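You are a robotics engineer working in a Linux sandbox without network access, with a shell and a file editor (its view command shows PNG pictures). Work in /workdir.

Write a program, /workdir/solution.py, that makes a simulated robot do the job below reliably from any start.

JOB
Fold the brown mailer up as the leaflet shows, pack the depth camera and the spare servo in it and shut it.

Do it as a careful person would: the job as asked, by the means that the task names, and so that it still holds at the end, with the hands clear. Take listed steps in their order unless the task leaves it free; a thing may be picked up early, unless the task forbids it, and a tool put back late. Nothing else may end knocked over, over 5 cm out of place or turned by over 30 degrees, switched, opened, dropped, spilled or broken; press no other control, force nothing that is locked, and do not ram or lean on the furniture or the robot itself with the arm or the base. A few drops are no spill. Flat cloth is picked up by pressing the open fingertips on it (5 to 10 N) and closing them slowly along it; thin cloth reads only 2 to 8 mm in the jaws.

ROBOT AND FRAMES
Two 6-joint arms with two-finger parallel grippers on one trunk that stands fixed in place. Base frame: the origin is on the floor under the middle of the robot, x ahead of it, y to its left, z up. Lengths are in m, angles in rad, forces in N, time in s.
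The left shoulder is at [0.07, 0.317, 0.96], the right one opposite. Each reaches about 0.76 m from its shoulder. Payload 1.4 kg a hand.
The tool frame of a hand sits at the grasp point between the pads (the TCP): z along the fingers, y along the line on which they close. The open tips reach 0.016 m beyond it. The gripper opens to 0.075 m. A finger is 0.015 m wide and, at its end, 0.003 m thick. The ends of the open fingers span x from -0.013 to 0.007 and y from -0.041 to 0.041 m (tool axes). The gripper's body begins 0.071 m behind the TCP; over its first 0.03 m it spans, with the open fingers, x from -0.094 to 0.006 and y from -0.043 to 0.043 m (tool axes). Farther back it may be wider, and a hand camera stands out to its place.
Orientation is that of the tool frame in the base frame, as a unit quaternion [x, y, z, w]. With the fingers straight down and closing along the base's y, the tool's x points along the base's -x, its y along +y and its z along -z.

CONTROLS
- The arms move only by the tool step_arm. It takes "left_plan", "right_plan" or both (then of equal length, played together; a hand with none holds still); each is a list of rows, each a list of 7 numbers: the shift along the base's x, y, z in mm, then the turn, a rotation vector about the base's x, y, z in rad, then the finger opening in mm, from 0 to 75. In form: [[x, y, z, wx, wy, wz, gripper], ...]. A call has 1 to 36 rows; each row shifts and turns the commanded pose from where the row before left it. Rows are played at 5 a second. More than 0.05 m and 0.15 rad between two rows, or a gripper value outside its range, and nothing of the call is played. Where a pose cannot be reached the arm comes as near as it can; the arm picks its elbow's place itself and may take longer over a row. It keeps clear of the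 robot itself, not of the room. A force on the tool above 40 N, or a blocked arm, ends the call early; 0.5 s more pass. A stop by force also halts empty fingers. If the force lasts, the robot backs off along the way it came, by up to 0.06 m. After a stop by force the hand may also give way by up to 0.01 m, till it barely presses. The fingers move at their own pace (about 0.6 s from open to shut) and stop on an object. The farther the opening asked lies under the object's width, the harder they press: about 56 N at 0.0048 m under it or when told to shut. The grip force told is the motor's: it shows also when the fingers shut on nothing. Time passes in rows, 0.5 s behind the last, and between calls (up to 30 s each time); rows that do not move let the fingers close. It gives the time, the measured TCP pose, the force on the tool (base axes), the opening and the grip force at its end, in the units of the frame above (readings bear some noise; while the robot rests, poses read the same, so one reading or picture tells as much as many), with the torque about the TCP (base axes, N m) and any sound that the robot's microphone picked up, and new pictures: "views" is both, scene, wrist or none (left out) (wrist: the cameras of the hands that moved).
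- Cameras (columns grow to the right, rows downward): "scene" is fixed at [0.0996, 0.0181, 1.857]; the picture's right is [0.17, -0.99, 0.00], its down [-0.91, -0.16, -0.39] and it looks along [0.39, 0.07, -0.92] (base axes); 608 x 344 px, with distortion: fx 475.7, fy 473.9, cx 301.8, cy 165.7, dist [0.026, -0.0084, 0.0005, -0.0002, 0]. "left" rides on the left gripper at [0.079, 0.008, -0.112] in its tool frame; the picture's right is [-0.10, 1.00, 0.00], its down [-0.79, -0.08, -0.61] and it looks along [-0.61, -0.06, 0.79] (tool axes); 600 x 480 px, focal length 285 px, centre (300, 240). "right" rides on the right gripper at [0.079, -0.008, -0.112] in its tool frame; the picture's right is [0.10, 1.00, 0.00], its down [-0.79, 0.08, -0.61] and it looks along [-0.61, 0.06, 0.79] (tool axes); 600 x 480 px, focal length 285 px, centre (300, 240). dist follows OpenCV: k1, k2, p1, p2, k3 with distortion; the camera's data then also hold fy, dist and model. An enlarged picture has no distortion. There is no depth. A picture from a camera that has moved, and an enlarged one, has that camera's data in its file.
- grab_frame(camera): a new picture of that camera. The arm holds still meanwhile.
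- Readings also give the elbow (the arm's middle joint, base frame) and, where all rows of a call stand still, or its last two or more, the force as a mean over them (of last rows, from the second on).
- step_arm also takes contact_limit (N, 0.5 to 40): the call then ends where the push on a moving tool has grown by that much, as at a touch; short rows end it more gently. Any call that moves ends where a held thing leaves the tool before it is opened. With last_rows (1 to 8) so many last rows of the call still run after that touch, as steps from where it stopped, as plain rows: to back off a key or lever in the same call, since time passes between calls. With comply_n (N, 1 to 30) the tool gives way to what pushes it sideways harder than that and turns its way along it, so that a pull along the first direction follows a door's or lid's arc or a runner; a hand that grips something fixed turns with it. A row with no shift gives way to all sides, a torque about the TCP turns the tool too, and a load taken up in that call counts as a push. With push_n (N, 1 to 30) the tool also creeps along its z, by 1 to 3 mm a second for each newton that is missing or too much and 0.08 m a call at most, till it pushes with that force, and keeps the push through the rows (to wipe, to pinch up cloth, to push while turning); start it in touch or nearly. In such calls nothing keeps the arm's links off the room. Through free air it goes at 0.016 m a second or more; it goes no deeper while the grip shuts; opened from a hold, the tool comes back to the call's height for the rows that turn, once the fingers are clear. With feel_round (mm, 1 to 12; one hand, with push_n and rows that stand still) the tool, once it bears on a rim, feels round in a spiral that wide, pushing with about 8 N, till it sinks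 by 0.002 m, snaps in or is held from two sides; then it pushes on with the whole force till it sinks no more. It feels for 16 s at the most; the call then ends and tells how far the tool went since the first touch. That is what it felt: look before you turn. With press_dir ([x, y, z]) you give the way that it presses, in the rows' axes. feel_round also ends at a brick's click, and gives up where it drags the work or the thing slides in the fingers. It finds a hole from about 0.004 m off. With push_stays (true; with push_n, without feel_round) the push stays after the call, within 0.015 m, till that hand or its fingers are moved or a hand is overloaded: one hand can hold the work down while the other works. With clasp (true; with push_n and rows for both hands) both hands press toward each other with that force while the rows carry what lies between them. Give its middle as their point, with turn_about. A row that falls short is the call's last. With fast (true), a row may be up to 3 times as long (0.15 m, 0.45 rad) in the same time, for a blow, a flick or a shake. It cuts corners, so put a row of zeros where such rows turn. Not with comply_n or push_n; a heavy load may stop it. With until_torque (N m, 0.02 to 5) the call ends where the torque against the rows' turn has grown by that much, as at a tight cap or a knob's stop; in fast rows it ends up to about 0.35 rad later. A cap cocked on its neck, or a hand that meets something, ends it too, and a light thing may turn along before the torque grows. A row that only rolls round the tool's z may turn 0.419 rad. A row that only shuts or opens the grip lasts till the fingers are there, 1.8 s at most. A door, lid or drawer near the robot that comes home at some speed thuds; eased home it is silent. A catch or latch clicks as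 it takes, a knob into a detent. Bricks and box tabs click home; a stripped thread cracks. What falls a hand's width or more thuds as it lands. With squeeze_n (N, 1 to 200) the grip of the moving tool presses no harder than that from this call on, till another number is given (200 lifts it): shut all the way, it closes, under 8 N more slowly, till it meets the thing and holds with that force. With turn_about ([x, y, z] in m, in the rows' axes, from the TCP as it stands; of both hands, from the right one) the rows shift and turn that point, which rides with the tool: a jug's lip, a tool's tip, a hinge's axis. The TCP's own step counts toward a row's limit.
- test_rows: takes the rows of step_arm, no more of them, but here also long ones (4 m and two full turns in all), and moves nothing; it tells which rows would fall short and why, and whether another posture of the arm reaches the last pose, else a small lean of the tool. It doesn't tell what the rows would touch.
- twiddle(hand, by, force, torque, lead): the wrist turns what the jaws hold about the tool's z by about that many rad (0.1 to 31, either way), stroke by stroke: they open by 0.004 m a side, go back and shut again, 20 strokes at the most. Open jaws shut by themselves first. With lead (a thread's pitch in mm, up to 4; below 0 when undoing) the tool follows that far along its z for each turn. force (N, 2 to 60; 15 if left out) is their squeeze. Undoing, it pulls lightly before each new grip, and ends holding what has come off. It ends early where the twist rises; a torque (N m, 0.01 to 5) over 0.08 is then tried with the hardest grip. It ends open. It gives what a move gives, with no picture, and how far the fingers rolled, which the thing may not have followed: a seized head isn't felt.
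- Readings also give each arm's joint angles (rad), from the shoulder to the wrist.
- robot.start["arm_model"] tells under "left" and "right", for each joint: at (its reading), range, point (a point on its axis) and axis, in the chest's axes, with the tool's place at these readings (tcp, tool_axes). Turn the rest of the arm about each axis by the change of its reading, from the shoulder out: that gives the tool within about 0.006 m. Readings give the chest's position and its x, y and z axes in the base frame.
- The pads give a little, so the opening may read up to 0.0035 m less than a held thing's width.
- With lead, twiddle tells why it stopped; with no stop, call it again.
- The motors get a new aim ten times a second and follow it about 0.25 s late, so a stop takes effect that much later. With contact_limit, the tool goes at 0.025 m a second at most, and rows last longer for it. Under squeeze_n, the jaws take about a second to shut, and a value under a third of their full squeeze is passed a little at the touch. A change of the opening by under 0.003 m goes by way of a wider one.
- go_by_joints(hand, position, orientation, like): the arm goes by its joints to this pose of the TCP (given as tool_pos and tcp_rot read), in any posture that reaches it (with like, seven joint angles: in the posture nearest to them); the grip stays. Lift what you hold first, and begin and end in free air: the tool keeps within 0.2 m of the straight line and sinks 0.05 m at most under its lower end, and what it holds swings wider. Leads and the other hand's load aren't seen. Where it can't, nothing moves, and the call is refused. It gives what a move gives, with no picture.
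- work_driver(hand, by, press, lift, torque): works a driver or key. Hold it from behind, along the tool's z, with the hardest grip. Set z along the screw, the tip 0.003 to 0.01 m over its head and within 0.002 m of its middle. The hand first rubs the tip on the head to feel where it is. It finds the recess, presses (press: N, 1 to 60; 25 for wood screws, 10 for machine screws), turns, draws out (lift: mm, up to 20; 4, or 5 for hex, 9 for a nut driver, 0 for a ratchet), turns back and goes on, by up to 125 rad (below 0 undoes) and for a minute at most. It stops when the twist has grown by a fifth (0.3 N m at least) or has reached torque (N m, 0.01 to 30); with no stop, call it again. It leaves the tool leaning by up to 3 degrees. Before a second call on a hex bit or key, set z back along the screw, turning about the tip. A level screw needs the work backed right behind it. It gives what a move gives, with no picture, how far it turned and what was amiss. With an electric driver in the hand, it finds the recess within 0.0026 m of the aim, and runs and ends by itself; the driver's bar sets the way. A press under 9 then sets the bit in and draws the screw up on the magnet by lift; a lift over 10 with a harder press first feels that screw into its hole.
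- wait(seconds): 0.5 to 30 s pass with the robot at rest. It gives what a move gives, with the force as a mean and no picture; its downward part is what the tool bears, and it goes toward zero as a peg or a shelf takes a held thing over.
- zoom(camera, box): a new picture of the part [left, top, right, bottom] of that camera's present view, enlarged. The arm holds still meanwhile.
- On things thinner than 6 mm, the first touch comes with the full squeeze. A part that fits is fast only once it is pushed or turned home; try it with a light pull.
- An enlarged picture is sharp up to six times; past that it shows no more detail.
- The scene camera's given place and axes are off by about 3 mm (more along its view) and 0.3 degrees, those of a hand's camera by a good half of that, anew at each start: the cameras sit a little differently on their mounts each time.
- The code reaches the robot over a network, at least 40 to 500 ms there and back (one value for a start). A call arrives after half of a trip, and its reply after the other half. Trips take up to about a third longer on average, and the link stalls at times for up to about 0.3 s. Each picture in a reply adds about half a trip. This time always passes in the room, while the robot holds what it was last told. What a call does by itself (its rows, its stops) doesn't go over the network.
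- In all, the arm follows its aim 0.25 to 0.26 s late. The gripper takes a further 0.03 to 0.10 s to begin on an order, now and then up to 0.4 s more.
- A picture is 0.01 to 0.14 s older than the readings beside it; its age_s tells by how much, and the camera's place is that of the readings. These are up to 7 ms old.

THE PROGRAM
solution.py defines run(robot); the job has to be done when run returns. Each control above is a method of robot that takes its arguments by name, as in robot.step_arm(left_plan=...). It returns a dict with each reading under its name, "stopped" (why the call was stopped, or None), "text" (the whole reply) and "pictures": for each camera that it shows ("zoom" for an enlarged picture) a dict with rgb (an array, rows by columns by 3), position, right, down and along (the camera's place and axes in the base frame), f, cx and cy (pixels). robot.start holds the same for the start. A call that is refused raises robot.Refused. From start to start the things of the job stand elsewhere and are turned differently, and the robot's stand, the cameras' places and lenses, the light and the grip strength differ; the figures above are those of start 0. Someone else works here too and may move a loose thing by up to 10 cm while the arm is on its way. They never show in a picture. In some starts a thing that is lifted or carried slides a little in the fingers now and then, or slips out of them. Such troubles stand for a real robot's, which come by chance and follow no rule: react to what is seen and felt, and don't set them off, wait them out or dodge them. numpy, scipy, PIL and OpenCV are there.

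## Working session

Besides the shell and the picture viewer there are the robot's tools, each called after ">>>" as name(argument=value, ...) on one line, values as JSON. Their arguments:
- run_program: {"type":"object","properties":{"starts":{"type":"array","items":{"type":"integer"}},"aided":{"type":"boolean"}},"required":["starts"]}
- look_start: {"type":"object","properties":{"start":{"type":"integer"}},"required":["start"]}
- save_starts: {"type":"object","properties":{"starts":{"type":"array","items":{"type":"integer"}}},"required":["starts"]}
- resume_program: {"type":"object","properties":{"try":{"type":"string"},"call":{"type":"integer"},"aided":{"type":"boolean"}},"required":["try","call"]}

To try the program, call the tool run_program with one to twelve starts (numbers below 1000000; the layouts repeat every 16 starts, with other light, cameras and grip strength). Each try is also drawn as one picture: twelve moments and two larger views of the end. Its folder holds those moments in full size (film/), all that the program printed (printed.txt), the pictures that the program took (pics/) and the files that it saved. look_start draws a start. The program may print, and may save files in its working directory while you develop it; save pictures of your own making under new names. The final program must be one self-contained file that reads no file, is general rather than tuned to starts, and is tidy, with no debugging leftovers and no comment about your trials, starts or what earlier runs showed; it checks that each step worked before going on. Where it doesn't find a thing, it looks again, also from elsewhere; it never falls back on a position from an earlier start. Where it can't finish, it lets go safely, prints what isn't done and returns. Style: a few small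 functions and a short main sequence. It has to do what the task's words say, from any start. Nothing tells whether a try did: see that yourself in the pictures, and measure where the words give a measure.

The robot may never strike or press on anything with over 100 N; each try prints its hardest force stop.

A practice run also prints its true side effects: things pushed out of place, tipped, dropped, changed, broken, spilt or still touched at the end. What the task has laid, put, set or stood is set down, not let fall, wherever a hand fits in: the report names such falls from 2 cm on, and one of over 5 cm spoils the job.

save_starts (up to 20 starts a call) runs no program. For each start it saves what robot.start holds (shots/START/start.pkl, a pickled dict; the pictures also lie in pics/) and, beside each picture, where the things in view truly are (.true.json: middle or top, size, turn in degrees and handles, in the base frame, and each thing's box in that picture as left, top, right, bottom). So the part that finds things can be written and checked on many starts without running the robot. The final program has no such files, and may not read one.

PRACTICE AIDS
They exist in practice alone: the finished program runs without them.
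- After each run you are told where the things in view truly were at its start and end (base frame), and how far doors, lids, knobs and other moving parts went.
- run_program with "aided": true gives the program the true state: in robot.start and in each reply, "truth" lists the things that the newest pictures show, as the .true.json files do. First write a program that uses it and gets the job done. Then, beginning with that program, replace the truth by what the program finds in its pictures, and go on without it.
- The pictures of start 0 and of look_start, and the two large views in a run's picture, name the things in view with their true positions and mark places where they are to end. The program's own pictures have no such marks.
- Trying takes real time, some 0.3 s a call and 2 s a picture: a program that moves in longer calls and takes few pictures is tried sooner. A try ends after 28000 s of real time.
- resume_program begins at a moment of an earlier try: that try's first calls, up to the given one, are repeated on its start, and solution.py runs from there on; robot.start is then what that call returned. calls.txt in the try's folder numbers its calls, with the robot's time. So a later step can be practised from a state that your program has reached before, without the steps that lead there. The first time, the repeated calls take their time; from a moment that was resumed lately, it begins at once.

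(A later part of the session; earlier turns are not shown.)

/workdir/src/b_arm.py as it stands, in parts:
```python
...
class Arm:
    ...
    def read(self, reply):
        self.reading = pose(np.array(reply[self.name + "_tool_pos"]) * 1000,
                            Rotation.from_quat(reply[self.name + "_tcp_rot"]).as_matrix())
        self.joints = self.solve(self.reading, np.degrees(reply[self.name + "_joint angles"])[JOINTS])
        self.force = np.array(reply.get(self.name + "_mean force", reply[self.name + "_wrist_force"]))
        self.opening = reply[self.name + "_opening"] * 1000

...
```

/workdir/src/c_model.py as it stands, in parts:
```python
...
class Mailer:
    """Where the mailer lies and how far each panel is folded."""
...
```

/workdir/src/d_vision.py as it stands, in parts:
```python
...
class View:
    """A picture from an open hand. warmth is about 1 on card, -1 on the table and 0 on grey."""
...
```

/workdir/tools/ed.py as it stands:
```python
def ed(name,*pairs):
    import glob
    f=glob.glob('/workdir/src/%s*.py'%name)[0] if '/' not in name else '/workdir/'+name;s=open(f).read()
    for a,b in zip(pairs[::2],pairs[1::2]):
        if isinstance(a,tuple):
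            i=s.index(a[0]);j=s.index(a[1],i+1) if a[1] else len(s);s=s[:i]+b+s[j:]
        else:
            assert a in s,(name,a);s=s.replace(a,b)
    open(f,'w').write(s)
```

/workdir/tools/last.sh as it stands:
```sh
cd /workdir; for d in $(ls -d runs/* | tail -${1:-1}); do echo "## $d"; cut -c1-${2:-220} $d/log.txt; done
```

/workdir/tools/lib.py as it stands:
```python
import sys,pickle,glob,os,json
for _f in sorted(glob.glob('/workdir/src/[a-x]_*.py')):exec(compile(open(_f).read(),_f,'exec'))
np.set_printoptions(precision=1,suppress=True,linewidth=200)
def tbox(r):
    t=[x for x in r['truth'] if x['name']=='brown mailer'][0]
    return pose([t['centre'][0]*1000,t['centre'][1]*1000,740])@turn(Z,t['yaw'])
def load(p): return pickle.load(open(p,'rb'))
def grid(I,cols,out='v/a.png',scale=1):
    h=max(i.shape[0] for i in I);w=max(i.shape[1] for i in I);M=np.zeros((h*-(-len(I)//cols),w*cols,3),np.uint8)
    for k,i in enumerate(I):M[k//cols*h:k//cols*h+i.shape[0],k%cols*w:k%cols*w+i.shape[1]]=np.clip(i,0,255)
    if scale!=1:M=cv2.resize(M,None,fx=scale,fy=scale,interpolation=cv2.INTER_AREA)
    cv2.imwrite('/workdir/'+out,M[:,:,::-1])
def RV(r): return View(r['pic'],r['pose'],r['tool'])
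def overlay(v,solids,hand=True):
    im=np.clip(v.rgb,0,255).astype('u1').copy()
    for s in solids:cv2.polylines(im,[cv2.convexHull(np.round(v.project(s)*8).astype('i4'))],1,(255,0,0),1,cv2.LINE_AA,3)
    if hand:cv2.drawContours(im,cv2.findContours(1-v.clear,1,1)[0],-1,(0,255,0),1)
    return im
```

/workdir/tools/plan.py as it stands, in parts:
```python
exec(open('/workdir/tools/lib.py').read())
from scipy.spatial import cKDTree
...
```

>>> run_program(starts=[6,2,5,0], aided=true)

```text
start 6: the program ran to its end; ended at 1338 s after 512 calls; force stops 4, the hardest at 40 N; side effects: none; picture: runs/053_start6/film.png
truly, at the start (base frame, m): brown mailer middle [0.426, -0.114, 0.741], turned -18.0 degrees; depth camera middle [0.387, -0.394, 0.749], turned -171.0 degrees; brown mailer inside top [0.427, -0.11, 0.743], turned -18.0 degrees; spare servo middle [0.333, 0.08, 0.75], turned 61.0 degrees; brown mailer left front ear middle [0.303, -0.159, 0.741], turned to -0.0 degrees (shut 90.0, open 0.0); brown mailer front wall middle [0.401, -0.192, 0.741], turned to 0.0 degrees (shut 90.0, open 0.0); brown mailer left outer wall middle [0.317, -0.079, 0.741], turned to -0.0 degrees (shut 90.0, open 0.0); brown mailer left wall top middle [0.285, -0.068, 0.741], turned to -0.0 degrees (shut 90.0, open 0.0); brown mailer right front ear middle [0.498, -0.222, 0.741], turned to -0.0 degrees (shut 90.0, open 0.0); brown mailer left inner wall middle [0.254, -0.058, 0.741], turned to -0.0 degrees (shut 90.0, open 0.0); brown mailer left back ear middle [0.353, -0.006, 0.741], turned to 0.0 degrees (shut 90.0, open 0.0); brown mailer right outer wall middle [0.534, -0.149, 0.741], turned to -0.0 degrees (shut 90.0, open 0.0); brown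 mailer back wall middle [0.451, -0.036, 0.741], turned to -0.0 degrees (shut 90.0, open 0.0); brown mailer right wall top middle [0.566, -0.16, 0.741], turned to -0.0 degrees (shut 90.0, open 0.0); brown mailer right back ear middle [0.548, -0.069, 0.741], turned to 0.0 degrees (shut 90.0, open 0.0); brown mailer right inner wall middle [0.598, -0.17, 0.741], turned to -0.0 degrees (shut 90.0, open 0.0)
truly, at the end (base frame, m): brown mailer middle [0.388, -0.026, 0.741], turned -94.0 degrees; depth camera middle [0.387, -0.394, 0.749], turned -171.0 degrees; brown mailer inside top [0.392, -0.026, 0.743], turned -94.0 degrees; spare servo middle [0.38, 0.423, 0.75], turned -140.0 degrees; brown mailer left inner wall middle [0.398, 0.125, 0.811], turned to 1.0 degrees (shut 90.0, open 0.0); brown mailer right lid wing middle [0.443, -0.124, 0.852], turned to 0.2 degrees (shut 90.0, open 0.0); brown mailer left lid wing middle [0.451, 0.064, 0.852], turned to 11.2 degrees (shut 90.0, open 0.0); brown mailer right wall top middle [0.38, -0.146, 0.794], turned to 37.6 degrees (shut 90.0, open 0.0); brown mailer right inner wall middle [0.382, -0.118, 0.805], turned to 73.4 degrees (shut 90.0, open 0.0); brown mailer left wall top middle [0.396, 0.103, 0.787], turned to 1.8 degrees (shut 90.0, open 0.0); brown mailer tuck flap middle [0.448, -0.03, 0.928], turned to 10.2 degrees (shut 90.0, open 0.0); brown mailer right front ear middle [0.34, -0.098, 0.777], turned to 103.6 degrees (shut 90.0, open 0.0); brown mailer left front ear middle [0.328, 0.08, 0.767], turned to -9.3 degrees (shut 90.0, open 0.0); brown mailer right outer wall middle [0.381, -0.128, 0.766], turned to 52.6 degrees (shut 90.0, open 0.0); brown mailer left outer wall middle [0.395, 0.079, 0.763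], turned to 44.7 degrees (shut 90.0, open 0.0); brown mailer right back ear middle [0.415, -0.109, 0.773], turned to 88.0 degrees (shut 90.0, open 0.0)
truly, parts that move: brown mailer left front ear turns from 90 (shut) to 0 (open) degrees: -0 at the start, -22.3 to 0.1 on the way, -9.3 at the end; brown mailer front wall turns from 90 (shut) to 0 (open) degrees: 0 at the start, 0 to 144.6 on the way, 65.8 at the end; brown mailer left outer wall turns from 90 (shut) to 0 (open) degrees: -0 at the start, -2.6 to 91.1 on the way, 44.7 at the end; brown mailer left wall top turns from 90 (shut) to 0 (open) degrees: -0 at the start, -0.1 to 9.9 on the way, 1.8 at the end; brown mailer right front ear turns from 90 (shut) to 0 (open) degrees: -0 at the start, -22.3 to 172 on the way, 103.6 at the end; brown mailer left inner wall turns from 90 (shut) to 0 (open) degrees: -0 at the start, -0.1 to 7.5 on the way, 1 at the end; brown mailer left back ear turns from 90 (shut) to 0 (open) degrees: 0 at the start, -11.3 to 136.4 on the way, 79 at the end; brown mailer right outer wall turns from 90 (shut) to 0 (open) degrees: -0 at the start, -0 to 91.8 on the way, 52.6 at the end
Not done: could not roll the side walls in (the mailer can't be made out); the later steps are left undone.

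start 2: the program ran to its end; ended at 100 s after 65 calls; force stops 0; side effects: none; picture: runs/053_start2/film.png
truly, at the start (base frame, m): brown mailer middle [0.5, 0.041, 0.741], turned -155.0 degrees; depth camera middle [0.718, -0.337, 0.749], turned -6.0 degrees; brown mailer inside top [0.502, 0.038, 0.743], turned -155.0 degrees; spare servo middle [0.423, 0.268, 0.75], turned 74.0 degrees; brown mailer right front ear middle [0.373, 0.071, 0.741], turned to -0.0 degrees (shut 90.0, open 0.0); brown mailer right inner wall middle [0.337, -0.036, 0.741], turned to -0.0 degrees (shut 90.0, open 0.0); brown mailer right wall top middle [0.366, -0.022, 0.741], turned to -0.0 degrees (shut 90.0, open 0.0); brown mailer right outer wall middle [0.397, -0.007, 0.741], turned to -0.0 degrees (shut 90.0, open 0.0); brown mailer front wall middle [0.466, 0.115, 0.741], turned to 0.0 degrees (shut 90.0, open 0.0); brown mailer right back ear middle [0.442, -0.075, 0.741], turned to 0.0 degrees (shut 90.0, open 0.0); brown mailer back wall middle [0.535, -0.033, 0.741], turned to -0.0 degrees (shut 90.0, open 0.0); brown mailer left front ear middle [0.559, 0.158, 0.741], turned to -0.0 degrees (shut 90.0, open 0.0); brown mailer right lid wing middle [0.484, -0.146, 0.741], turned to 0.0 degrees (shut 90.0, open 0.0); brown mailer left outer wall middle [0.603, 0.09, 0.741], turned to -0.0 degrees (shut 90.0, open 0.0)
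truly, at the end (base frame, m): brown mailer middle [0.5, 0.041, 0.741], turned -155.0 degrees; depth camera middle [0.718, -0.337, 0.749], turned -6.0 degrees; brown mailer inside top [0.502, 0.038, 0.743], turned -155.0 degrees; spare servo middle [0.423, 0.268, 0.75], turned 74.0 degrees; brown mailer right lid wing middle [0.484, -0.146, 0.741], turned to 0.0 degrees (shut 90.0, open 0.0); brown mailer right inner wall middle [0.337, -0.036, 0.741], turned to -0.0 degrees (shut 90.0, open 0.0); brown mailer right back ear middle [0.442, -0.075, 0.741], turned to 0.0 degrees (shut 90.0, open 0.0); brown mailer right wall top middle [0.366, -0.022, 0.741], turned to -0.0 degrees (shut 90.0, open 0.0); brown mailer right outer wall middle [0.397, -0.007, 0.741], turned to -0.0 degrees (shut 90.0, open 0.0); brown mailer front wall middle [0.466, 0.115, 0.741], turned to 0.0 degrees (shut 90.0, open 0.0); brown mailer left front ear middle [0.559, 0.158, 0.741], turned to -0.0 degrees (shut 90.0, open 0.0); brown mailer tuck flap middle [0.602, -0.175, 0.741], turned to -0.0 degrees (shut 90.0, open 0.0); brown mailer lid middle [0.569, -0.106, 0.741], turned to -0.0 degrees (shut 90.0, open 0.0); brown mailer right front ear middle [0.373, 0.071, 0.741], turned to -0.0 degrees (shut 90.0, open 0.0); brown mailer back wall middle [0.535, -0.033, 0.741], turned to -0.0 degrees (shut 90.0, open 0.0)
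truly, parts that move: brown mailer right front ear turns from 90 (shut) to 0 (open) degrees: -0 at the start, -0 to -0 on the way, -0 at the end; brown mailer right inner wall turns from 90 (shut) to 0 (open) degrees: -0 at the start, -0 to -0 on the way, -0 at the end; brown mailer right wall top turns from 90 (shut) to 0 (open) degrees: -0 at the start, -0 to -0 on the way, -0 at the end; brown mailer right outer wall turns from 90 (shut) to 0 (open) degrees: -0 at the start, -0 to -0 on the way, -0 at the end; brown mailer front wall turns from 90 (shut) to 0 (open) degrees: 0 at the start, 0 to 0 on the way, 0 at the end; brown mailer right back ear turns from 90 (shut) to 0 (open) degrees: 0 at the start, 0 to 0 on the way, 0 at the end; brown mailer back wall turns from 90 (shut) to 0 (open) degrees: -0 at the start, -0 to -0 on the way, -0 at the end; brown mailer left front ear turns from 90 (shut) to 0 (open) degrees: -0 at the start, -0 to -0 on the way, -0 at the end
Not done: could not make room for folding (the servo is out of reach); the later steps are left undone.

start 5: the program ran to its end; ended at 641 s after 291 calls; force stops 0; side effects: none; picture: runs/053_start5/film.png
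truly, at the start (base frame, m): brown mailer middle [0.327, 0.03, 0.741], turned -72.0 degrees; depth camera middle [0.385, -0.248, 0.749], turned 157.0 degrees; brown mailer inside top [0.33, 0.031, 0.743], turned -72.0 degrees; spare servo middle [0.373, 0.349, 0.75], turned 43.0 degrees; brown mailer left outer wall middle [0.291, 0.138, 0.741], turned to -0.0 degrees (shut 90.0, open 0.0); brown mailer left wall top middle [0.28, 0.17, 0.741], turned to -0.0 degrees (shut 90.0, open 0.0); brown mailer right front ear middle [0.283, -0.093, 0.741], turned to -0.0 degrees (shut 90.0, open 0.0); brown mailer left back ear middle [0.371, 0.153, 0.741], turned to 0.0 degrees (shut 90.0, open 0.0); brown mailer left inner wall middle [0.269, 0.202, 0.741], turned to -0.0 degrees (shut 90.0, open 0.0); brown mailer front wall middle [0.249, 0.004, 0.741], turned to 0.0 degrees (shut 90.0, open 0.0); brown mailer left front ear middle [0.218, 0.102, 0.741], turned to -0.0 degrees (shut 90.0, open 0.0); brown mailer right outer wall middle [0.363, -0.078, 0.741], turned to -0.0 degrees (shut 90.0, open 0.0); brown mailer right wall top middle [0.374, -0.11, 0.741], turned to -0.0 degrees (shut 90.0, open 0.0); brown mailer back wall middle [0.405, 0.056, 0.741], turned to -0.0 degrees (shut 90.0, open 0.0); brown mailer right inner wall middle [0.384, -0.141, 0.741], turned to -0.0 degrees (shut 90.0, open 0.0); brown mailer left lid wing middle [0.451, 0.171, 0.741], turned to 0.0 degrees (shut 90.0, open 0.0)
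truly, at the end (base frame, m): brown mailer middle [0.363, -0.08, 0.742], turned -16.0 degrees; depth camera middle [0.383, -0.427, 0.749], turned 180.0 degrees; brown mailer inside top [0.364, -0.076, 0.743], turned -16.0 degrees; spare servo middle [0.388, 0.42, 0.75], turned -143.0 degrees; brown mailer front wall middle [0.341, -0.159, 0.742], turned to 0.0 degrees (shut 90.0, open 0.0); brown mailer right front ear middle [0.439, -0.186, 0.742], turned to 0.1 degrees (shut 90.0, open 0.0); brown mailer tuck flap middle [0.428, 0.15, 0.742], turned to 0.3 degrees (shut 90.0, open 0.0); brown mailer left front ear middle [0.242, -0.129, 0.742], turned to 0.1 degrees (shut 90.0, open 0.0); brown mailer left lid wing middle [0.317, 0.102, 0.742], turned to 0.5 degrees (shut 90.0, open 0.0); brown mailer right outer wall middle [0.473, -0.111, 0.742], turned to -0.0 degrees (shut 90.0, open 0.0); brown mailer lid middle [0.407, 0.076, 0.742], turned to 0.0 degrees (shut 90.0, open 0.0); brown mailer right wall top middle [0.505, -0.121, 0.742], turned to 0.1 degrees (shut 90.0, open 0.0); brown mailer right inner wall middle [0.537, -0.13, 0.742], turned to 0.0 degrees (shut 90.0, open 0.0); brown mailer left outer wall middle [0.253, -0.049, 0.742], turned to 0.0 degrees (shut 90.0, open 0.0); brown mailer right lid wing middle [0.498, 0.05, 0.742], turned to 0.3 degrees (shut 90.0, open 0.0); brown mailer left back ear middle [0.286, 0.026, 0.742], turned to 0.4 degrees (shut 90.0, open 0.0)
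truly, parts that move: brown mailer left outer wall turns from 90 (shut) to 0 (open) degrees: -0 at the start, -0 to -0 on the way, 0 at the end; brown mailer left wall top turns from 90 (shut) to 0 (open) degrees: -0 at the start, -0 to -0 on the way, -0 at the end; brown mailer right front ear turns from 90 (shut) to 0 (open) degrees: -0 at the start, -0 to 0.1 on the way, 0.1 at the end; brown mailer left back ear turns from 90 (shut) to 0 (open) degrees: 0 at the start, 0 to 0.4 on the way, 0.4 at the end; brown mailer left inner wall turns from 90 (shut) to 0 (open) degrees: -0 at the start, -0 to -0 on the way, -0 at the end; brown mailer front wall turns from 90 (shut) to 0 (open) degrees: 0 at the start, 0 to 0.1 on the way, 0 at the end; brown mailer left front ear turns from 90 (shut) to 0 (open) degrees: -0 at the start, -0 to 0.1 on the way, 0.1 at the end; brown mailer right outer wall turns from 90 (shut) to 0 (open) degrees: -0 at the start, -0 to 0.1 on the way, -0 at the end
Not done: could not lay the mailer out (the mailer doesn't get to its place); the later steps are left undone.

start 0: the program ran to its end; ended at 304 s after 145 calls; force stops 0; side effects: none; picture: runs/053_start0/film.png
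truly, at the start (base frame, m): brown mailer middle [0.511, 0.291, 0.741], turned -170.0 degrees; depth camera middle [0.492, -0.146, 0.749], turned -164.0 degrees; brown mailer inside top [0.512, 0.287, 0.743], turned -170.0 degrees; spare servo middle [0.487, 0.512, 0.75], turned 156.0 degrees; brown mailer right front ear middle [0.397, 0.353, 0.741], turned to -0.0 degrees (shut 90.0, open 0.0); brown mailer right inner wall middle [0.333, 0.26, 0.741], turned to -0.0 degrees (shut 90.0, open 0.0); brown mailer front wall middle [0.498, 0.371, 0.741], turned to 0.0 degrees (shut 90.0, open 0.0)
truly, at the end (base frame, m): brown mailer middle [0.511, 0.291, 0.741], turned -170.0 degrees; depth camera middle [0.38, -0.428, 0.749], turned 179.0 degrees; brown mailer inside top [0.512, 0.287, 0.743], turned -170.0 degrees; spare servo middle [0.487, 0.512, 0.75], turned 156.0 degrees; brown mailer right inner wall middle [0.333, 0.26, 0.741], turned to -0.0 degrees (shut 90.0, open 0.0); brown mailer right wall top middle [0.365, 0.266, 0.741], turned to -0.0 degrees (shut 90.0, open 0.0); brown mailer right outer wall middle [0.399, 0.272, 0.741], turned to -0.0 degrees (shut 90.0, open 0.0); brown mailer right front ear middle [0.397, 0.353, 0.741], turned to -0.0 degrees (shut 90.0, open 0.0); brown mailer right back ear middle [0.424, 0.194, 0.741], turned to 0.0 degrees (shut 90.0, open 0.0); brown mailer right lid wing middle [0.445, 0.115, 0.741], turned to 0.0 degrees (shut 90.0, open 0.0); brown mailer front wall middle [0.498, 0.371, 0.741], turned to 0.0 degrees (shut 90.0, open 0.0); brown mailer back wall middle [0.525, 0.21, 0.741], turned to -0.0 degrees (shut 90.0, open 0.0); brown mailer lid middle [0.538, 0.13, 0.741], turned to -0.0 degrees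 (shut 90.0, open 0.0); brown mailer left front ear middle [0.599, 0.387, 0.741], turned to -0.0 degrees (shut 90.0, open 0.0); brown mailer left outer wall middle [0.624, 0.31, 0.741], turned to -0.0 degrees (shut 90.0, open 0.0); brown mailer left back ear middle [0.626, 0.228, 0.741], turned to 0.0 degrees (shut 90.0, open 0.0)
truly, parts that move: brown mailer right front ear turns from 90 (shut) to 0 (open) degrees: -0 at the start, -0 to -0 on the way, -0 at the end; brown mailer right inner wall turns from 90 (shut) to 0 (open) degrees: -0 at the start, -0 to -0 on the way, -0 at the end; brown mailer front wall turns from 90 (shut) to 0 (open) degrees: 0 at the start, 0 to 0 on the way, 0 at the end; brown mailer right wall top turns from 90 (shut) to 0 (open) degrees: -0 at the start, -0 to -0 on the way, -0 at the end; brown mailer right outer wall turns from 90 (shut) to 0 (open) degrees: -0 at the start, -0 to -0 on the way, -0 at the end; brown mailer right back ear turns from 90 (shut) to 0 (open) degrees: 0 at the start, 0 to 0 on the way, 0 at the end; brown mailer right lid wing turns from 90 (shut) to 0 (open) degrees: 0 at the start, 0 to 0 on the way, 0 at the end; brown mailer back wall turns from 90 (shut) to 0 (open) degrees: -0 at the start, -0 to -0 on the way, -0 at the end
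Not done: could not make room for folding (the depth camera is out of reach); the later steps are left undone.
```

```bash
cd /workdir && sh tools/last.sh 4 140
```

```text
## runs/053_start0
24  learn e(1 1 -0) 14 med 1.6 max 2.6
  strip 300 730
27  see (512 291 -171) e(1 0 -1) mf0.02
29   servo (492 516 -114)e(5 4 -0)
31   depth camera (495 -145 16)e(3 1 -0)
35   depth camera (494 -143 16)e(2 3 -0)
59   depth camera (769 207 83)e(389 635 84)
61 FAILED the depth camera is out of reach
79   depth camera (772 215 80)e(392 643 81)
81 FAILED the depth camera is out of reach
99   depth camera (769 205 82)e(389 633 83)
101 FAILED the depth camera is out of reach
119   depth camera (768 202 80)e(388 630 81)
121 FAILED the depth camera is out of reach
139   depth camera (770 205 80)e(390 633 81)
141 FAILED the depth camera is out of reach
143 FAILED the depth camera is out of reach
end t=304
## runs/053_start2
24  learn e(9 3 1) 13 med 1.8 max 2.6
  strip 360 795
27  see (509 45 -154) e(9 4 1) mf0.02
29   servo (434 271 162)e(11 3 -2)
31 FAILED the servo is out of reach
35   servo (434 269 160)e(11 1 -4)
37 FAILED the servo is out of reach
41   servo (435 268 168)e(12 0 4)
43 FAILED the servo is out of reach
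47   servo (432 270 165)e(9 2 1)
49 FAILED the servo is out of reach
53   servo (433 269 168)e(10 1 4)
55 FAILED the servo is out of reach
59   servo (433 271 163)e(10 3 -1)
61 FAILED the servo is out of reach
63 FAILED the servo is out of reach
end t=100
## runs/053_start5
24  learn e(-4 0 0) 14 med 1.6 max 2.6
  strip 150 745
27  see (322 30 -72) e(-5 -0 0) mf0.01
29   servo (371 350 133)e(-2 1 -0)
33   servo -
33 FAILED the servo is no longer where it was
38   servo (372 347 131)e(-1 -2 -2)
42   servo (372 344 139)e(-1 -5 6)
53   servo (384 420 -54)e(-4 -0 -1)
55   depth camera (380 -249 -23)e(-5 -1 0)
59   depth camera (382 -248 -24)e(-3 0 -1)
69   depth camera (378 -426 0)e(-5 1 0)
72  see (322 30 -72) e(-5 0 0) mf0.01
79  see (351 -60 -36) e(-4 -0 -0) mf0.01
86  see (359 -77 -22) e(-4 1 0) mf0.01
93  see (361 -79 -20) e(-3 0 -0) mf0.01
100  see (362 -79 -19) e(-3 1 0) mf0.01
107  see (362 -79 -18) e(-4 1 0) mf0.01
114  see (361 -79 -17) e(-5 1 0) mf0.01
121  see (362 -79 -16) e(-3 1 1) mf0.01
121 FAILED the mailer doesn't get to its place
127  see (361 -79 -17) e(-4 1 0) mf0.00
134  see (361 -79 -16) e(-4 1 -0) mf0.01
141  see (361 -80 -16) e(-4 0 -0) mf0.01
148  see (360 -79 -16) e(-4 1 -0) mf0.01
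155  see (360 -79 -16) e(-4 1 -0) mf0.01
162  see (360 -79 -16) e(-4 1 -0) mf0.01
169  see (360 -79 -16) e(-3 1 -0) mf0.01
176  see (359 -79 -16) e(-4 1 0) mf0.01
176 FAILED the mailer doesn't get to its place
182  see (360 -79 -16) e(-3 1 0) mf0.01
189  see (359 -79 -16) e(-4 1 0) mf0.01
196  see (359 -78 -16) e(-4 2 0) mf0.01
203  see (360 -79 -16) e(-3 1 0) mf0.01
210  see (359 -79 -16) e(-4 1 0) mf0.01
217  see (359 -79 -16) e(-4 0 0) mf0.01
224  see (358 -79 -16) e(-5 0 0) mf0.01
231  see (358 -79 -16) e(-5 0 0) mf0.01
231 FAILED the mailer doesn't get to its place
237  see (359 -78 -16) e(-4 1 0) mf0.01
244  see (358 -79 -16) e(-4 0 0) mf0.01
251  see (359 -79 -16) e(-3 -0 0) mf0.01
258  see (359 -79 -16) e(-3 0 0) mf0.01
265  see (359 -79 -16) e(-4 1 0) mf0.01
272  see (359 -79 -16) e(-4 1 0) mf0.01
279  see (359 -79 -16) e(-4 1 0) mf0.01
286  see (359 -79 -16) e(-4 1 0) mf0.01
286 FAILED the mailer doesn't get to its place
289 FAILED the mailer doesn't get to its place
end t=641
## runs/053_start6
24  learn e(0 3 0) 14 med 1.6 max 2.7
  strip 205 670
27  see (426 -112 -18) e(0 2 0) mf0.01
31   servo (335 81 155)e(2 1 4)
35   servo (337 79 156)e(4 -1 5)
45   servo (379 424 -49)e(-1 1 1)
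47   depth camera (388 -392 9)e(1 2 -0)
50  see (426 -111 -18) e(-0 3 0) mf0.03
57  see (400 -86 -6) e(1 2 1) mf0.01
64  see (396 -83 -5) e(1 3 0) mf0.01
85  learn e(1 3 0) 14 med 1.7 max 3.1
  strip 200 670
88  see (396 -83 -4) e(1 3 1) mf0.01
91  see (396 -83 -4) e(1 3 1) mf0.01
92 == 1 lay the mailer out t=200
105  see (396 -84 -5) e(1 2 0) mf0.01 F=15/15
106 == 2 lift the front wall t=236
119  see (396 -87 -5) e(2 1 0) mf0.01 flap=15/16
120 == 3 lift the tuck flap t=271
138  see (394 -91 -4) e(-0 2 1) mf0.01 B=83/83 LB=-4/-1 RB=0/-1
139 == 4 fold the back wall t=333
146 !! stopped in row 4 (left hand): the force on the tool passed its limit at 40 N (the readings are from after the stop); the commanded po
146 FAILED stopped in row 4 (left hand): the force on the tool passed its limit at 40 N (the readings are from after the stop); the commande
153  see (394 -72 -2) e(1 1 1) mf0.01 lid=8/-1 flap=7/15 F=46/76 LF=1/-1 RF=1/-1
168  see (397 -62 2) e(1 2 0) mf0.01 lid=8/-1 flap=7/15 F=122/85 LF=-34/-8 RF=-35/-8
169 == 5 fold the front wall t=408
178  see (438 8 -64) e(0 2 0) mf0.09 F=102/85 LF=-34/-8 RF=-35/-8
208  see (420 -1 -116) e(0 2 -0) mf0.12 B=68/69 Lw=0/55 LB=184/78 LF=118/-8 RF=-35/-8
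209 == 6 fold the ears t=523
238  see (387 -4 -91) e(1 3 0) mf0.12 B=78/79 Lw=0/55 LB=184/78 LF=118/-8 RB=12/13 RF=95/102
247  see (424 0 -117) e(0 3 0) mf0.07 flap=15/11 Lw=0/55 LB=184/78 LF=118/-8
276  see (387 -5 -91) e(1 3 0) mf0.13 B=67/68 Lw=0/55 LB=184/78 LF=118/-8 RB=86/89 RF=95/103
279  see (386 -6 -91) e(-0 2 0) mf0.17 flap=15/11 B=68/68 Lw=0/55 LB=184/78 LF=118/-8 RB=79/89 RF=96/103
282  see (388 -6 -91) e(2 2 0) mf0.12 B=66/68 Lw=0/55 LB=184/78 LF=118/-8 RB=87/89 RF=95/103
282 FAILED the mailer can't be made out
287  see (387 -7 -91) e(1 1 0) mf0.13 B=68/68 Lw=0/55 LB=184/78 LF=118/-8 RB=83/89 RF=178/103
290  see (386 -5 -91) e(0 3 0) mf0.15 flap=15/11 B=68/68 Lw=0/55 LB=184/78 LF=118/-8 RB=79/89 RF=96/103
293  see (388 -6 -91) e(2 2 0) mf0.12 B=67/68 Lw=0/55 LB=184/78 LF=118/-8 RB=87/89 RF=96/103
302  see (436 -3 -117) e(1 1 0) mf0.08 Lw=0/54 LB=184/78 LF=118/-8
331  see (387 -3 -91) e(1 2 0) mf0.13 B=67/67 Lw=0/54 LB=184/78 LF=118/-8 RB=83/89 RF=96/103
334  see (386 -2 -91) e(-0 3 0) mf0.17 flap=19/11 B=68/67 Lw=0/54 LB=184/78 LF=118/-8 RB=80/89 RF=113/103
337  see (388 -3 -91) e(2 2 0) mf0.12 B=66/67 Lw=0/54 LB=184/78 LF=118/-8 RB=86/89 RF=93/103
338 == 7 fold the ears t=858
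343 !! stopped in row 3 (right hand): the force on the tool passed its limit at 40 N (the readings are from after the stop); the commanded p
343 FAILED stopped in row 3 (right hand): the force on the tool passed its limit at 40 N (the readings are from after the stop); the command
347 !! left hand out of reach, approached as far as the arm can: row 7 (row 7: joint 4 at its end (1 is at the shoulder); short by 0.006 m a
350  see (408 -1 -90) e(1 3 1) mf0.11 B=74/74 Lw=0/54 LB=184/78 LF=118/-8 RF=93/103 Ro=1/0
355 !! stopped in row 3 (right hand): the force on the tool passed its limit at 40 N (the readings are from after the stop); the commanded p
355 FAILED stopped in row 3 (right hand): the force on the tool passed its limit at 40 N (the readings are from after the stop); the command
362  see (414 6 -90) e(0 5 -0) mf0.09 B=76/76 Lw=0/21 LB=184/78 LF=118/-8 RF=93/103 Ro=1/0
371  see (389 -3 -91) e(1 2 0) mf0.10 Lw=0/22 LB=184/78 LF=118/-8 RF=93/103
385  see (388 -7 -90) e(1 4 -0) mf0.10 B=76/77 Lw=0/18 LB=184/78 LF=118/-8 RF=93/103 Ro=51/49
386 == 8 raise the side walls t=973
391 !! stopped in row 3 (left hand): the force on the tool passed its limit at 40 N (the readings are from after the stop); the commanded po
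391 FAILED stopped in row 3 (left hand): the force on the tool passed its limit at 40 N (the readings are from after the stop); the commande
398  see (391 -14 -94) e(1 2 0) mf0.09 B=77/77 Lw=0/19 LB=184/78 LF=118/-8 Lo=1/0 RF=93/103
412  see (395 -11 -95) e(-1 0 0) mf0.08 flap=6/10 B=77/76 Lw=0/20 LB=184/78 LF=118/-9 Lo=52/52 RF=93/103
413 == 9 raise the side walls t=1041
424 !! stopped in row 7 (right hand): the held thing left the tool; the commanded pose is now the measured one
444  see (390 -11 -95) e(1 4 -0) mf0.13 Lw=0/18 LB=184/80 LF=118/-9 Ro=64/52 Rt=82/38 Ri=97/74
447  see (388 -11 -94) e(-1 4 1) mf0.13 Lw=0/18 LB=184/80 LF=118/-9 Ro=53/52 Rt=31/38 Ri=83/74
450  see (391 -12 -95) e(2 3 -0) mf0.14 Lw=0/18 LB=184/80 LF=118/-9 Ro=52/52 Rt=-2/38 Ri=92/74
450 FAILED the mailer can't be made out
455  see (391 -13 -94) e(2 2 1) mf0.14 lid=-0/4 Lw=0/18 LB=184/80 LF=118/-9 Ro=135/52 Rt=-30/38 Ri=-1/74
458  see (388 -12 -95) e(-1 3 0) mf0.12 Lw=0/18 LB=184/80 LF=118/-9 Ro=52/52 Rt=-2/38 Ri=111/74
461  see (392 -12 -95) e(3 3 0) mf0.15 Lw=0/18 LB=184/80 LF=118/-9 Ro=61/52 Rt=-12/38 Ri=-4/74
461 FAILED the mailer can't be made out
466  see (389 -11 -95) e(-0 4 0) mf0.18 Lw=0/18 LB=184/80 LF=118/-9 Ro=54/52 Rt=40/38 Ri=-35/74
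469  see (389 -12 -94) e(0 3 1) mf0.14 Lw=0/18 LB=184/80 LF=118/-9 Ro=64/52 Rt=-1/38 Ri=64/74
472  see (392 -13 -95) e(3 2 0) mf0.14 Lw=0/18 LB=184/80 LF=118/-9 Ro=58/52 Rt=-8/38 Ri=-1/74
472 FAILED the mailer can't be made out
477  see (391 -14 -94) e(2 1 1) mf0.12 lid=-2/4 B=88/83 Lw=0/18 LB=184/80 LF=118/-9 Ro=133/52 Rt=-116/38 Ri=-0/74
507  see (389 -23 -93) e(1 3 1) mf0.13 Lw=0/11 LB=184/79 LF=118/-9 RF=93/104 Ro=50/53 Rt=45/38 Ri=66/73
510  see (388 -24 -93) e(-0 2 1) mf0.12 Lw=0/11 LB=184/79 LF=118/-9 RF=93/104 Ro=54/53 Rt=47/38 Ri=67/73
510 FAILED the mailer can't be made out
end t=1338
```

```bash
cd /workdir && python3 - <<'E'
exec(open('tools/ed.py').read())
ed('tools/lib.py',"def RV(r): return View(r['pic'],r['pose'],r['tool'])","""def RV(r): return View({**r['pic'],'rgb':cv2.imdecode(r['png'],1)},r['pose'],r['tool'])
def REC(run,start): return {r['n']:r for r in load('/workdir/runs/%03d_start%d/rec.pkl'%(run,start))}
LONG={'lid':'lid','flap':'flap','B':'back','F':'front',**{a+k:(n,s) for a,s in(('L',-1),('R',1)) for k,n in dict(w='wing',B='back ear',F='front ear',o='outer',t='top',i='inner').items()}}
def TM(r): return Mailer(r['B'],{LONG[k]:v for k,v in r['A'].items()})
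def layer(l): return np.dstack([l*127+128]*3)""")
E
cat > tools/v3.py <<'E'
exec(open('/workdir/tools/lib.py').read())
A=REC(53,0);B=REC(53,5);V=[RV(r) for r in(A[45],A[55],B[33],B[72])]
grid([v.rgb for v in V]+[np.dstack([v.card,v.foreign,v.purple])*127+128 for v in V],4,scale=.6)
E
python3 tools/v3.py; sed -n '/^72 /,/^100 /p' runs/053_start5/moves.txt | grep drag | cut -c1-120;  sed -n '/^139 /,/^178 /p' runs/053_start6/moves.txt | cut -c1-120
```

```text
73 drag l(-70 97 11) r(66 -29 12)
74 drag l(-73 95 2)F(-2 -3 13) r(68 -34 2)F(-1 4 10)
75 drag l(-71 86 2)F(-5 5 11) r(93 -16 2)F(-4 -5 8) d(76 -54 35)
76 drag l(-62 81 59) r(96 -7 60)
80 drag l(-31 125 11) r(24 -51 11)
81 drag l(-35 125 1)F(-6 -0 12) r(22 -56 2)F(-2 -4 10)
82 drag l(-42 120 2)F(6 4 10) r(57 -35 2)F(-7 -6 8) d(14 -13 13)
83 drag l(-46 116 60) r(68 -23 60)
87 drag l(-21 129 11) r(12 -52 12)
88 drag l(-27 131 1)F(1 0 13) r(9 -56 2)F(2 2 12)
89 drag l(-31 128 1)F(4 4 11) r(40 -45 2)F(-8 -5 8) d(2 -0 1)
90 drag l(-35 123 59) r(55 -31 61)
94 drag l(-18 130 11) r(10 -53 13)
95 drag l(-23 131 1)F(-5 2 13) r(7 -56 2)F(0 -1 9)
96 drag l(-27 128 1)F(5 5 12) r(36 -47 2)F(-7 -5 7) d(2 1 1)
97 drag l(-33 126 59) r(52 -32 62)
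139 _ l(-13 213 195)
139 == 4 fold the back wall t=333
140 fold_fron r(24 -121 4) l(-109 -26 142)F(-3 7 -2)
141 hold_down l(-37 23 11)
142 hold_down l(-41 27 -3)F(1 -2 24)
143 fold_fron r(22 -100 2)F(4 -8 0)
144 fold_fron r(25 -77 40)F(5 -5 -3) F=54
145 fold_fron r(22 -35 44) F=106
146 !! stopped in row 4 (left hand): the force on the tool passed its limit at 40 N (the readings are from after the sto
146 fold_fron r(21 -15 33) d(1 5 3) B=81 F=137 LF=-6 RF=-6
146 FAILED stopped in row 4 (left hand): the force on the tool passed its limit at 40 N (the readings are from after the
147 back_off l(-34 23 15)g33.3 d(-0 2 0) F=134 LF=-1 RF=-1
148 back_off l(-49 11 112)g33.3
149 back_off r(21 -18 35) F=132
150 back_off r(17 -87 95) d(-0 9 1) B=79 F=76
151 observe l(5 190 213) r(-22 -198 192) d(-1 2 -2) B=71 flap=15 lid=-1
153  see (394 -72 -2) e(1 1 1) mf0.01 lid=8/-1 flap=7/15 F=46/76 LF=1/-1 RF=1/-1
154 fold_fron r(22 -123 1) l(-103 -31 158)F(-3 6 -1)
155 hold_down l(-29 19 29)
156 hold_down l(-39 28 2)
157 fold_fron r(22 -104 2)
158 fold_fron r(21 -75 43)
159 fold_fron r(15 -37 48) d(2 2 2) F=104
160 fold_fron r(15 -12 32)F(-3 -4 9) d(0 6 2) F=139 LF=-7 RF=-7
161 insist r(16 -12 30)F(-2 -4 10) F=141 LF=-13 RF=-13
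162 insist r(16 -11 29)F(-2 -5 10) F=143 LF=-16 RF=-16
163 insist r(16 -10 27)F(-6 -4 12) F=145 LF=-22 RF=-22
164 fold_fron r(11 -161 92) F=85 LF=-8 RF=-8
165 fold_fron l(-118 131 206)
166 observe l(25 195 211) r(-34 -180 193)
168  see (397 -62 2) e(1 2 0) mf0.01 lid=8/-1 flap=7/15 F=122/85 LF=-34/-8 RF=-35/-8
169 _ l(24 195 211)
169 == 5 fold the front wall t=408
170 take l(-50 94 146)g49.8
171 take l(-50 89 147)g2.5 B=74 flap=3 lid=5
172 carry l(-54 78 152)g2.2 d(-39 75 -65) tilt2 B=78 lid=0
173 carry l(-52 79 149)g2.2 d(-4 -7 -1) B=80
174 let_go l(-53 79 148)g50.4 flap=11
175 let_go l(-104 89 189)g50.4
176 observe l(-173 69 211) r(162 -99 195)
178  see (438 8 -64) e(0 2 0) mf0.09 F=102/85 LF=-34/-8 RF=-35/-8
```

View /workdir/v/a.png

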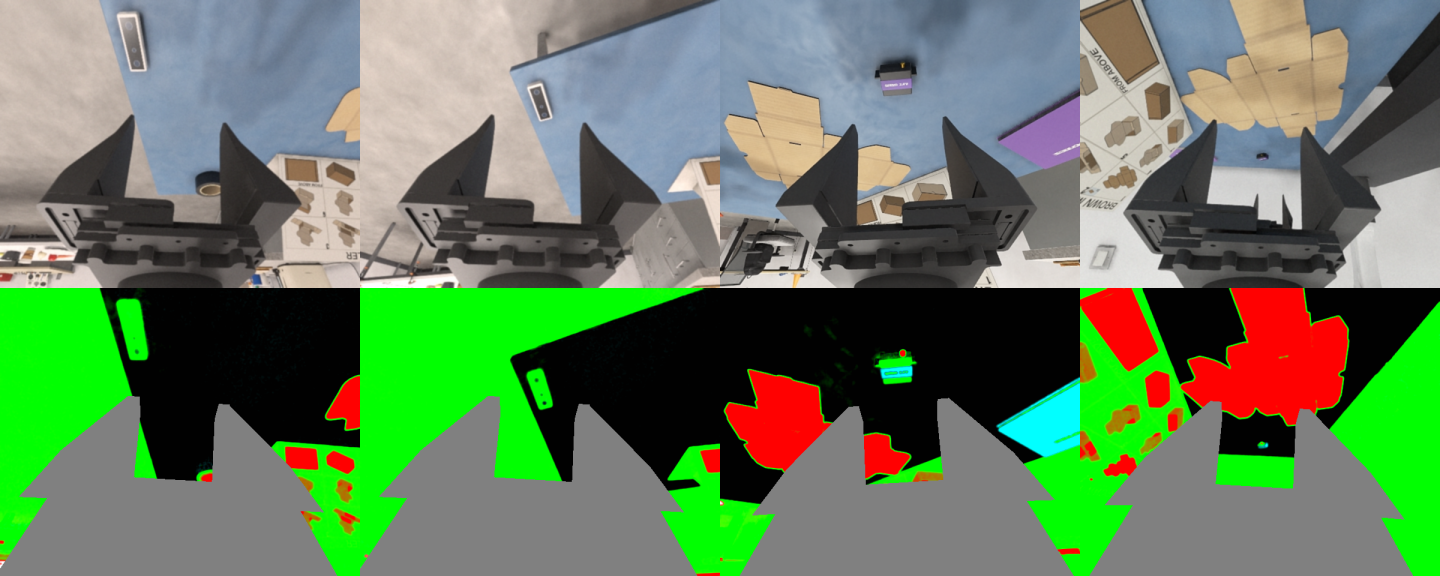

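```bash
cd /workdir && cat > tools/v4.py <<'E'
exec(open('/workdir/tools/lib.py').read())
A=REC(int(sys.argv[1]),int(sys.argv[2]));I=[]
for n in map(int,sys.argv[3:]):
    I+=[RV(A[k]).rgb[:345] for k in(n-1,n)]
grid(I,2)
E
python3 tools/v4.py 53 6 168 178 208; grep -h "^146" runs/053_start6/calls.txt | cut -c1-600; sed -n '/^179 /,/^208 /p' runs/053_start6/moves.txt | cut -c1-100;sed -n '/^339 /,/^344 /p' runs/053_start6/moves.txt | cut -c1-120
```

```text
146 351.3 s step_arm
179 take r(47 -44 40)g30.5
180 take r(46 -42 39)g2.5 B=77 F=100
181 fold_ears r(46 -55 37)F(1 -4 15)g2.5 F=82
182 fold_ear l(-160 102 71)
183 fold_ear l(-112 84 43)
184 fold_ear l(-115 45 38) B=101 LB=15
185 fold_ear l(-116 42 41)F(-18 4 8) d(6 -1 -2) tilt1 B=106 Lo=-3 Lt=2
187 fold_ear l(-66 40 45) d(10 7 -4) B=75 LB=135 Lo=0 Lw=106
188 insist l(-64 39 38) d(-2 -0 1) B=70 Lw=55
189 insist l(-62 39 33) LB=136
190 insist l(-64 37 27) LB=134
191 fold_ear l(-121 19 121) LB=78
192 fold_ear l(-110 -129 105)
193 fold_ear l(-100 -98 54)
194 fold_ear l(-124 -52 56)
195 fold_ear l(-93 -23 60)
196 fold_ear l(-53 -38 60)
197 insist l(-55 -42 55)
198 insist l(-58 -44 48)
199 insist l(-58 -45 43)
200 fold_ear l(-115 -25 131)
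201 fold_ears r(45 -53 37)F(3 -3 15)g2.5 F=87
202 carry r(47 -54 41)g2.5 d(12 -24 -49) tilt1
203 carry r(47 -55 40)F(1 1 7)g2.5 tilt1 Ro=2
204 let_go r(47 -55 39)g29.7 F=85
205 let_go r(68 -52 81)g29.7
206 observe l(-169 -75 212) r(178 81 194) Lt=1
208  see (420 -1 -116) e(0 2 -0) mf0.12 B=68/69 Lw=0/55 LB=184/78 LF=118/-8 RF=-35/-8
339 raise_sid r(234 -8 14)
340 take l(-59 107 143)g49.8
341 take l(-57 100 146)g2.5 d(2 5 1) flap=6 lid=10
342 raise_sid l(-73 88 153)F(2 9 1)g2.2 r(234 -25 4) d(-2 14 -1) tilt6 B=74 Lo=6 flap=3 lid=5
343 !! stopped in row 3 (right hand): the force on the tool passed its limit at 40 N (the readings are from after the st
343 raise_sid r(211 -28 6) tilt6
343 FAILED stopped in row 3 (right hand): the force on the tool passed its limit at 40 N (the readings are from after th
344 back_off r(212 -27 5) tilt6
```

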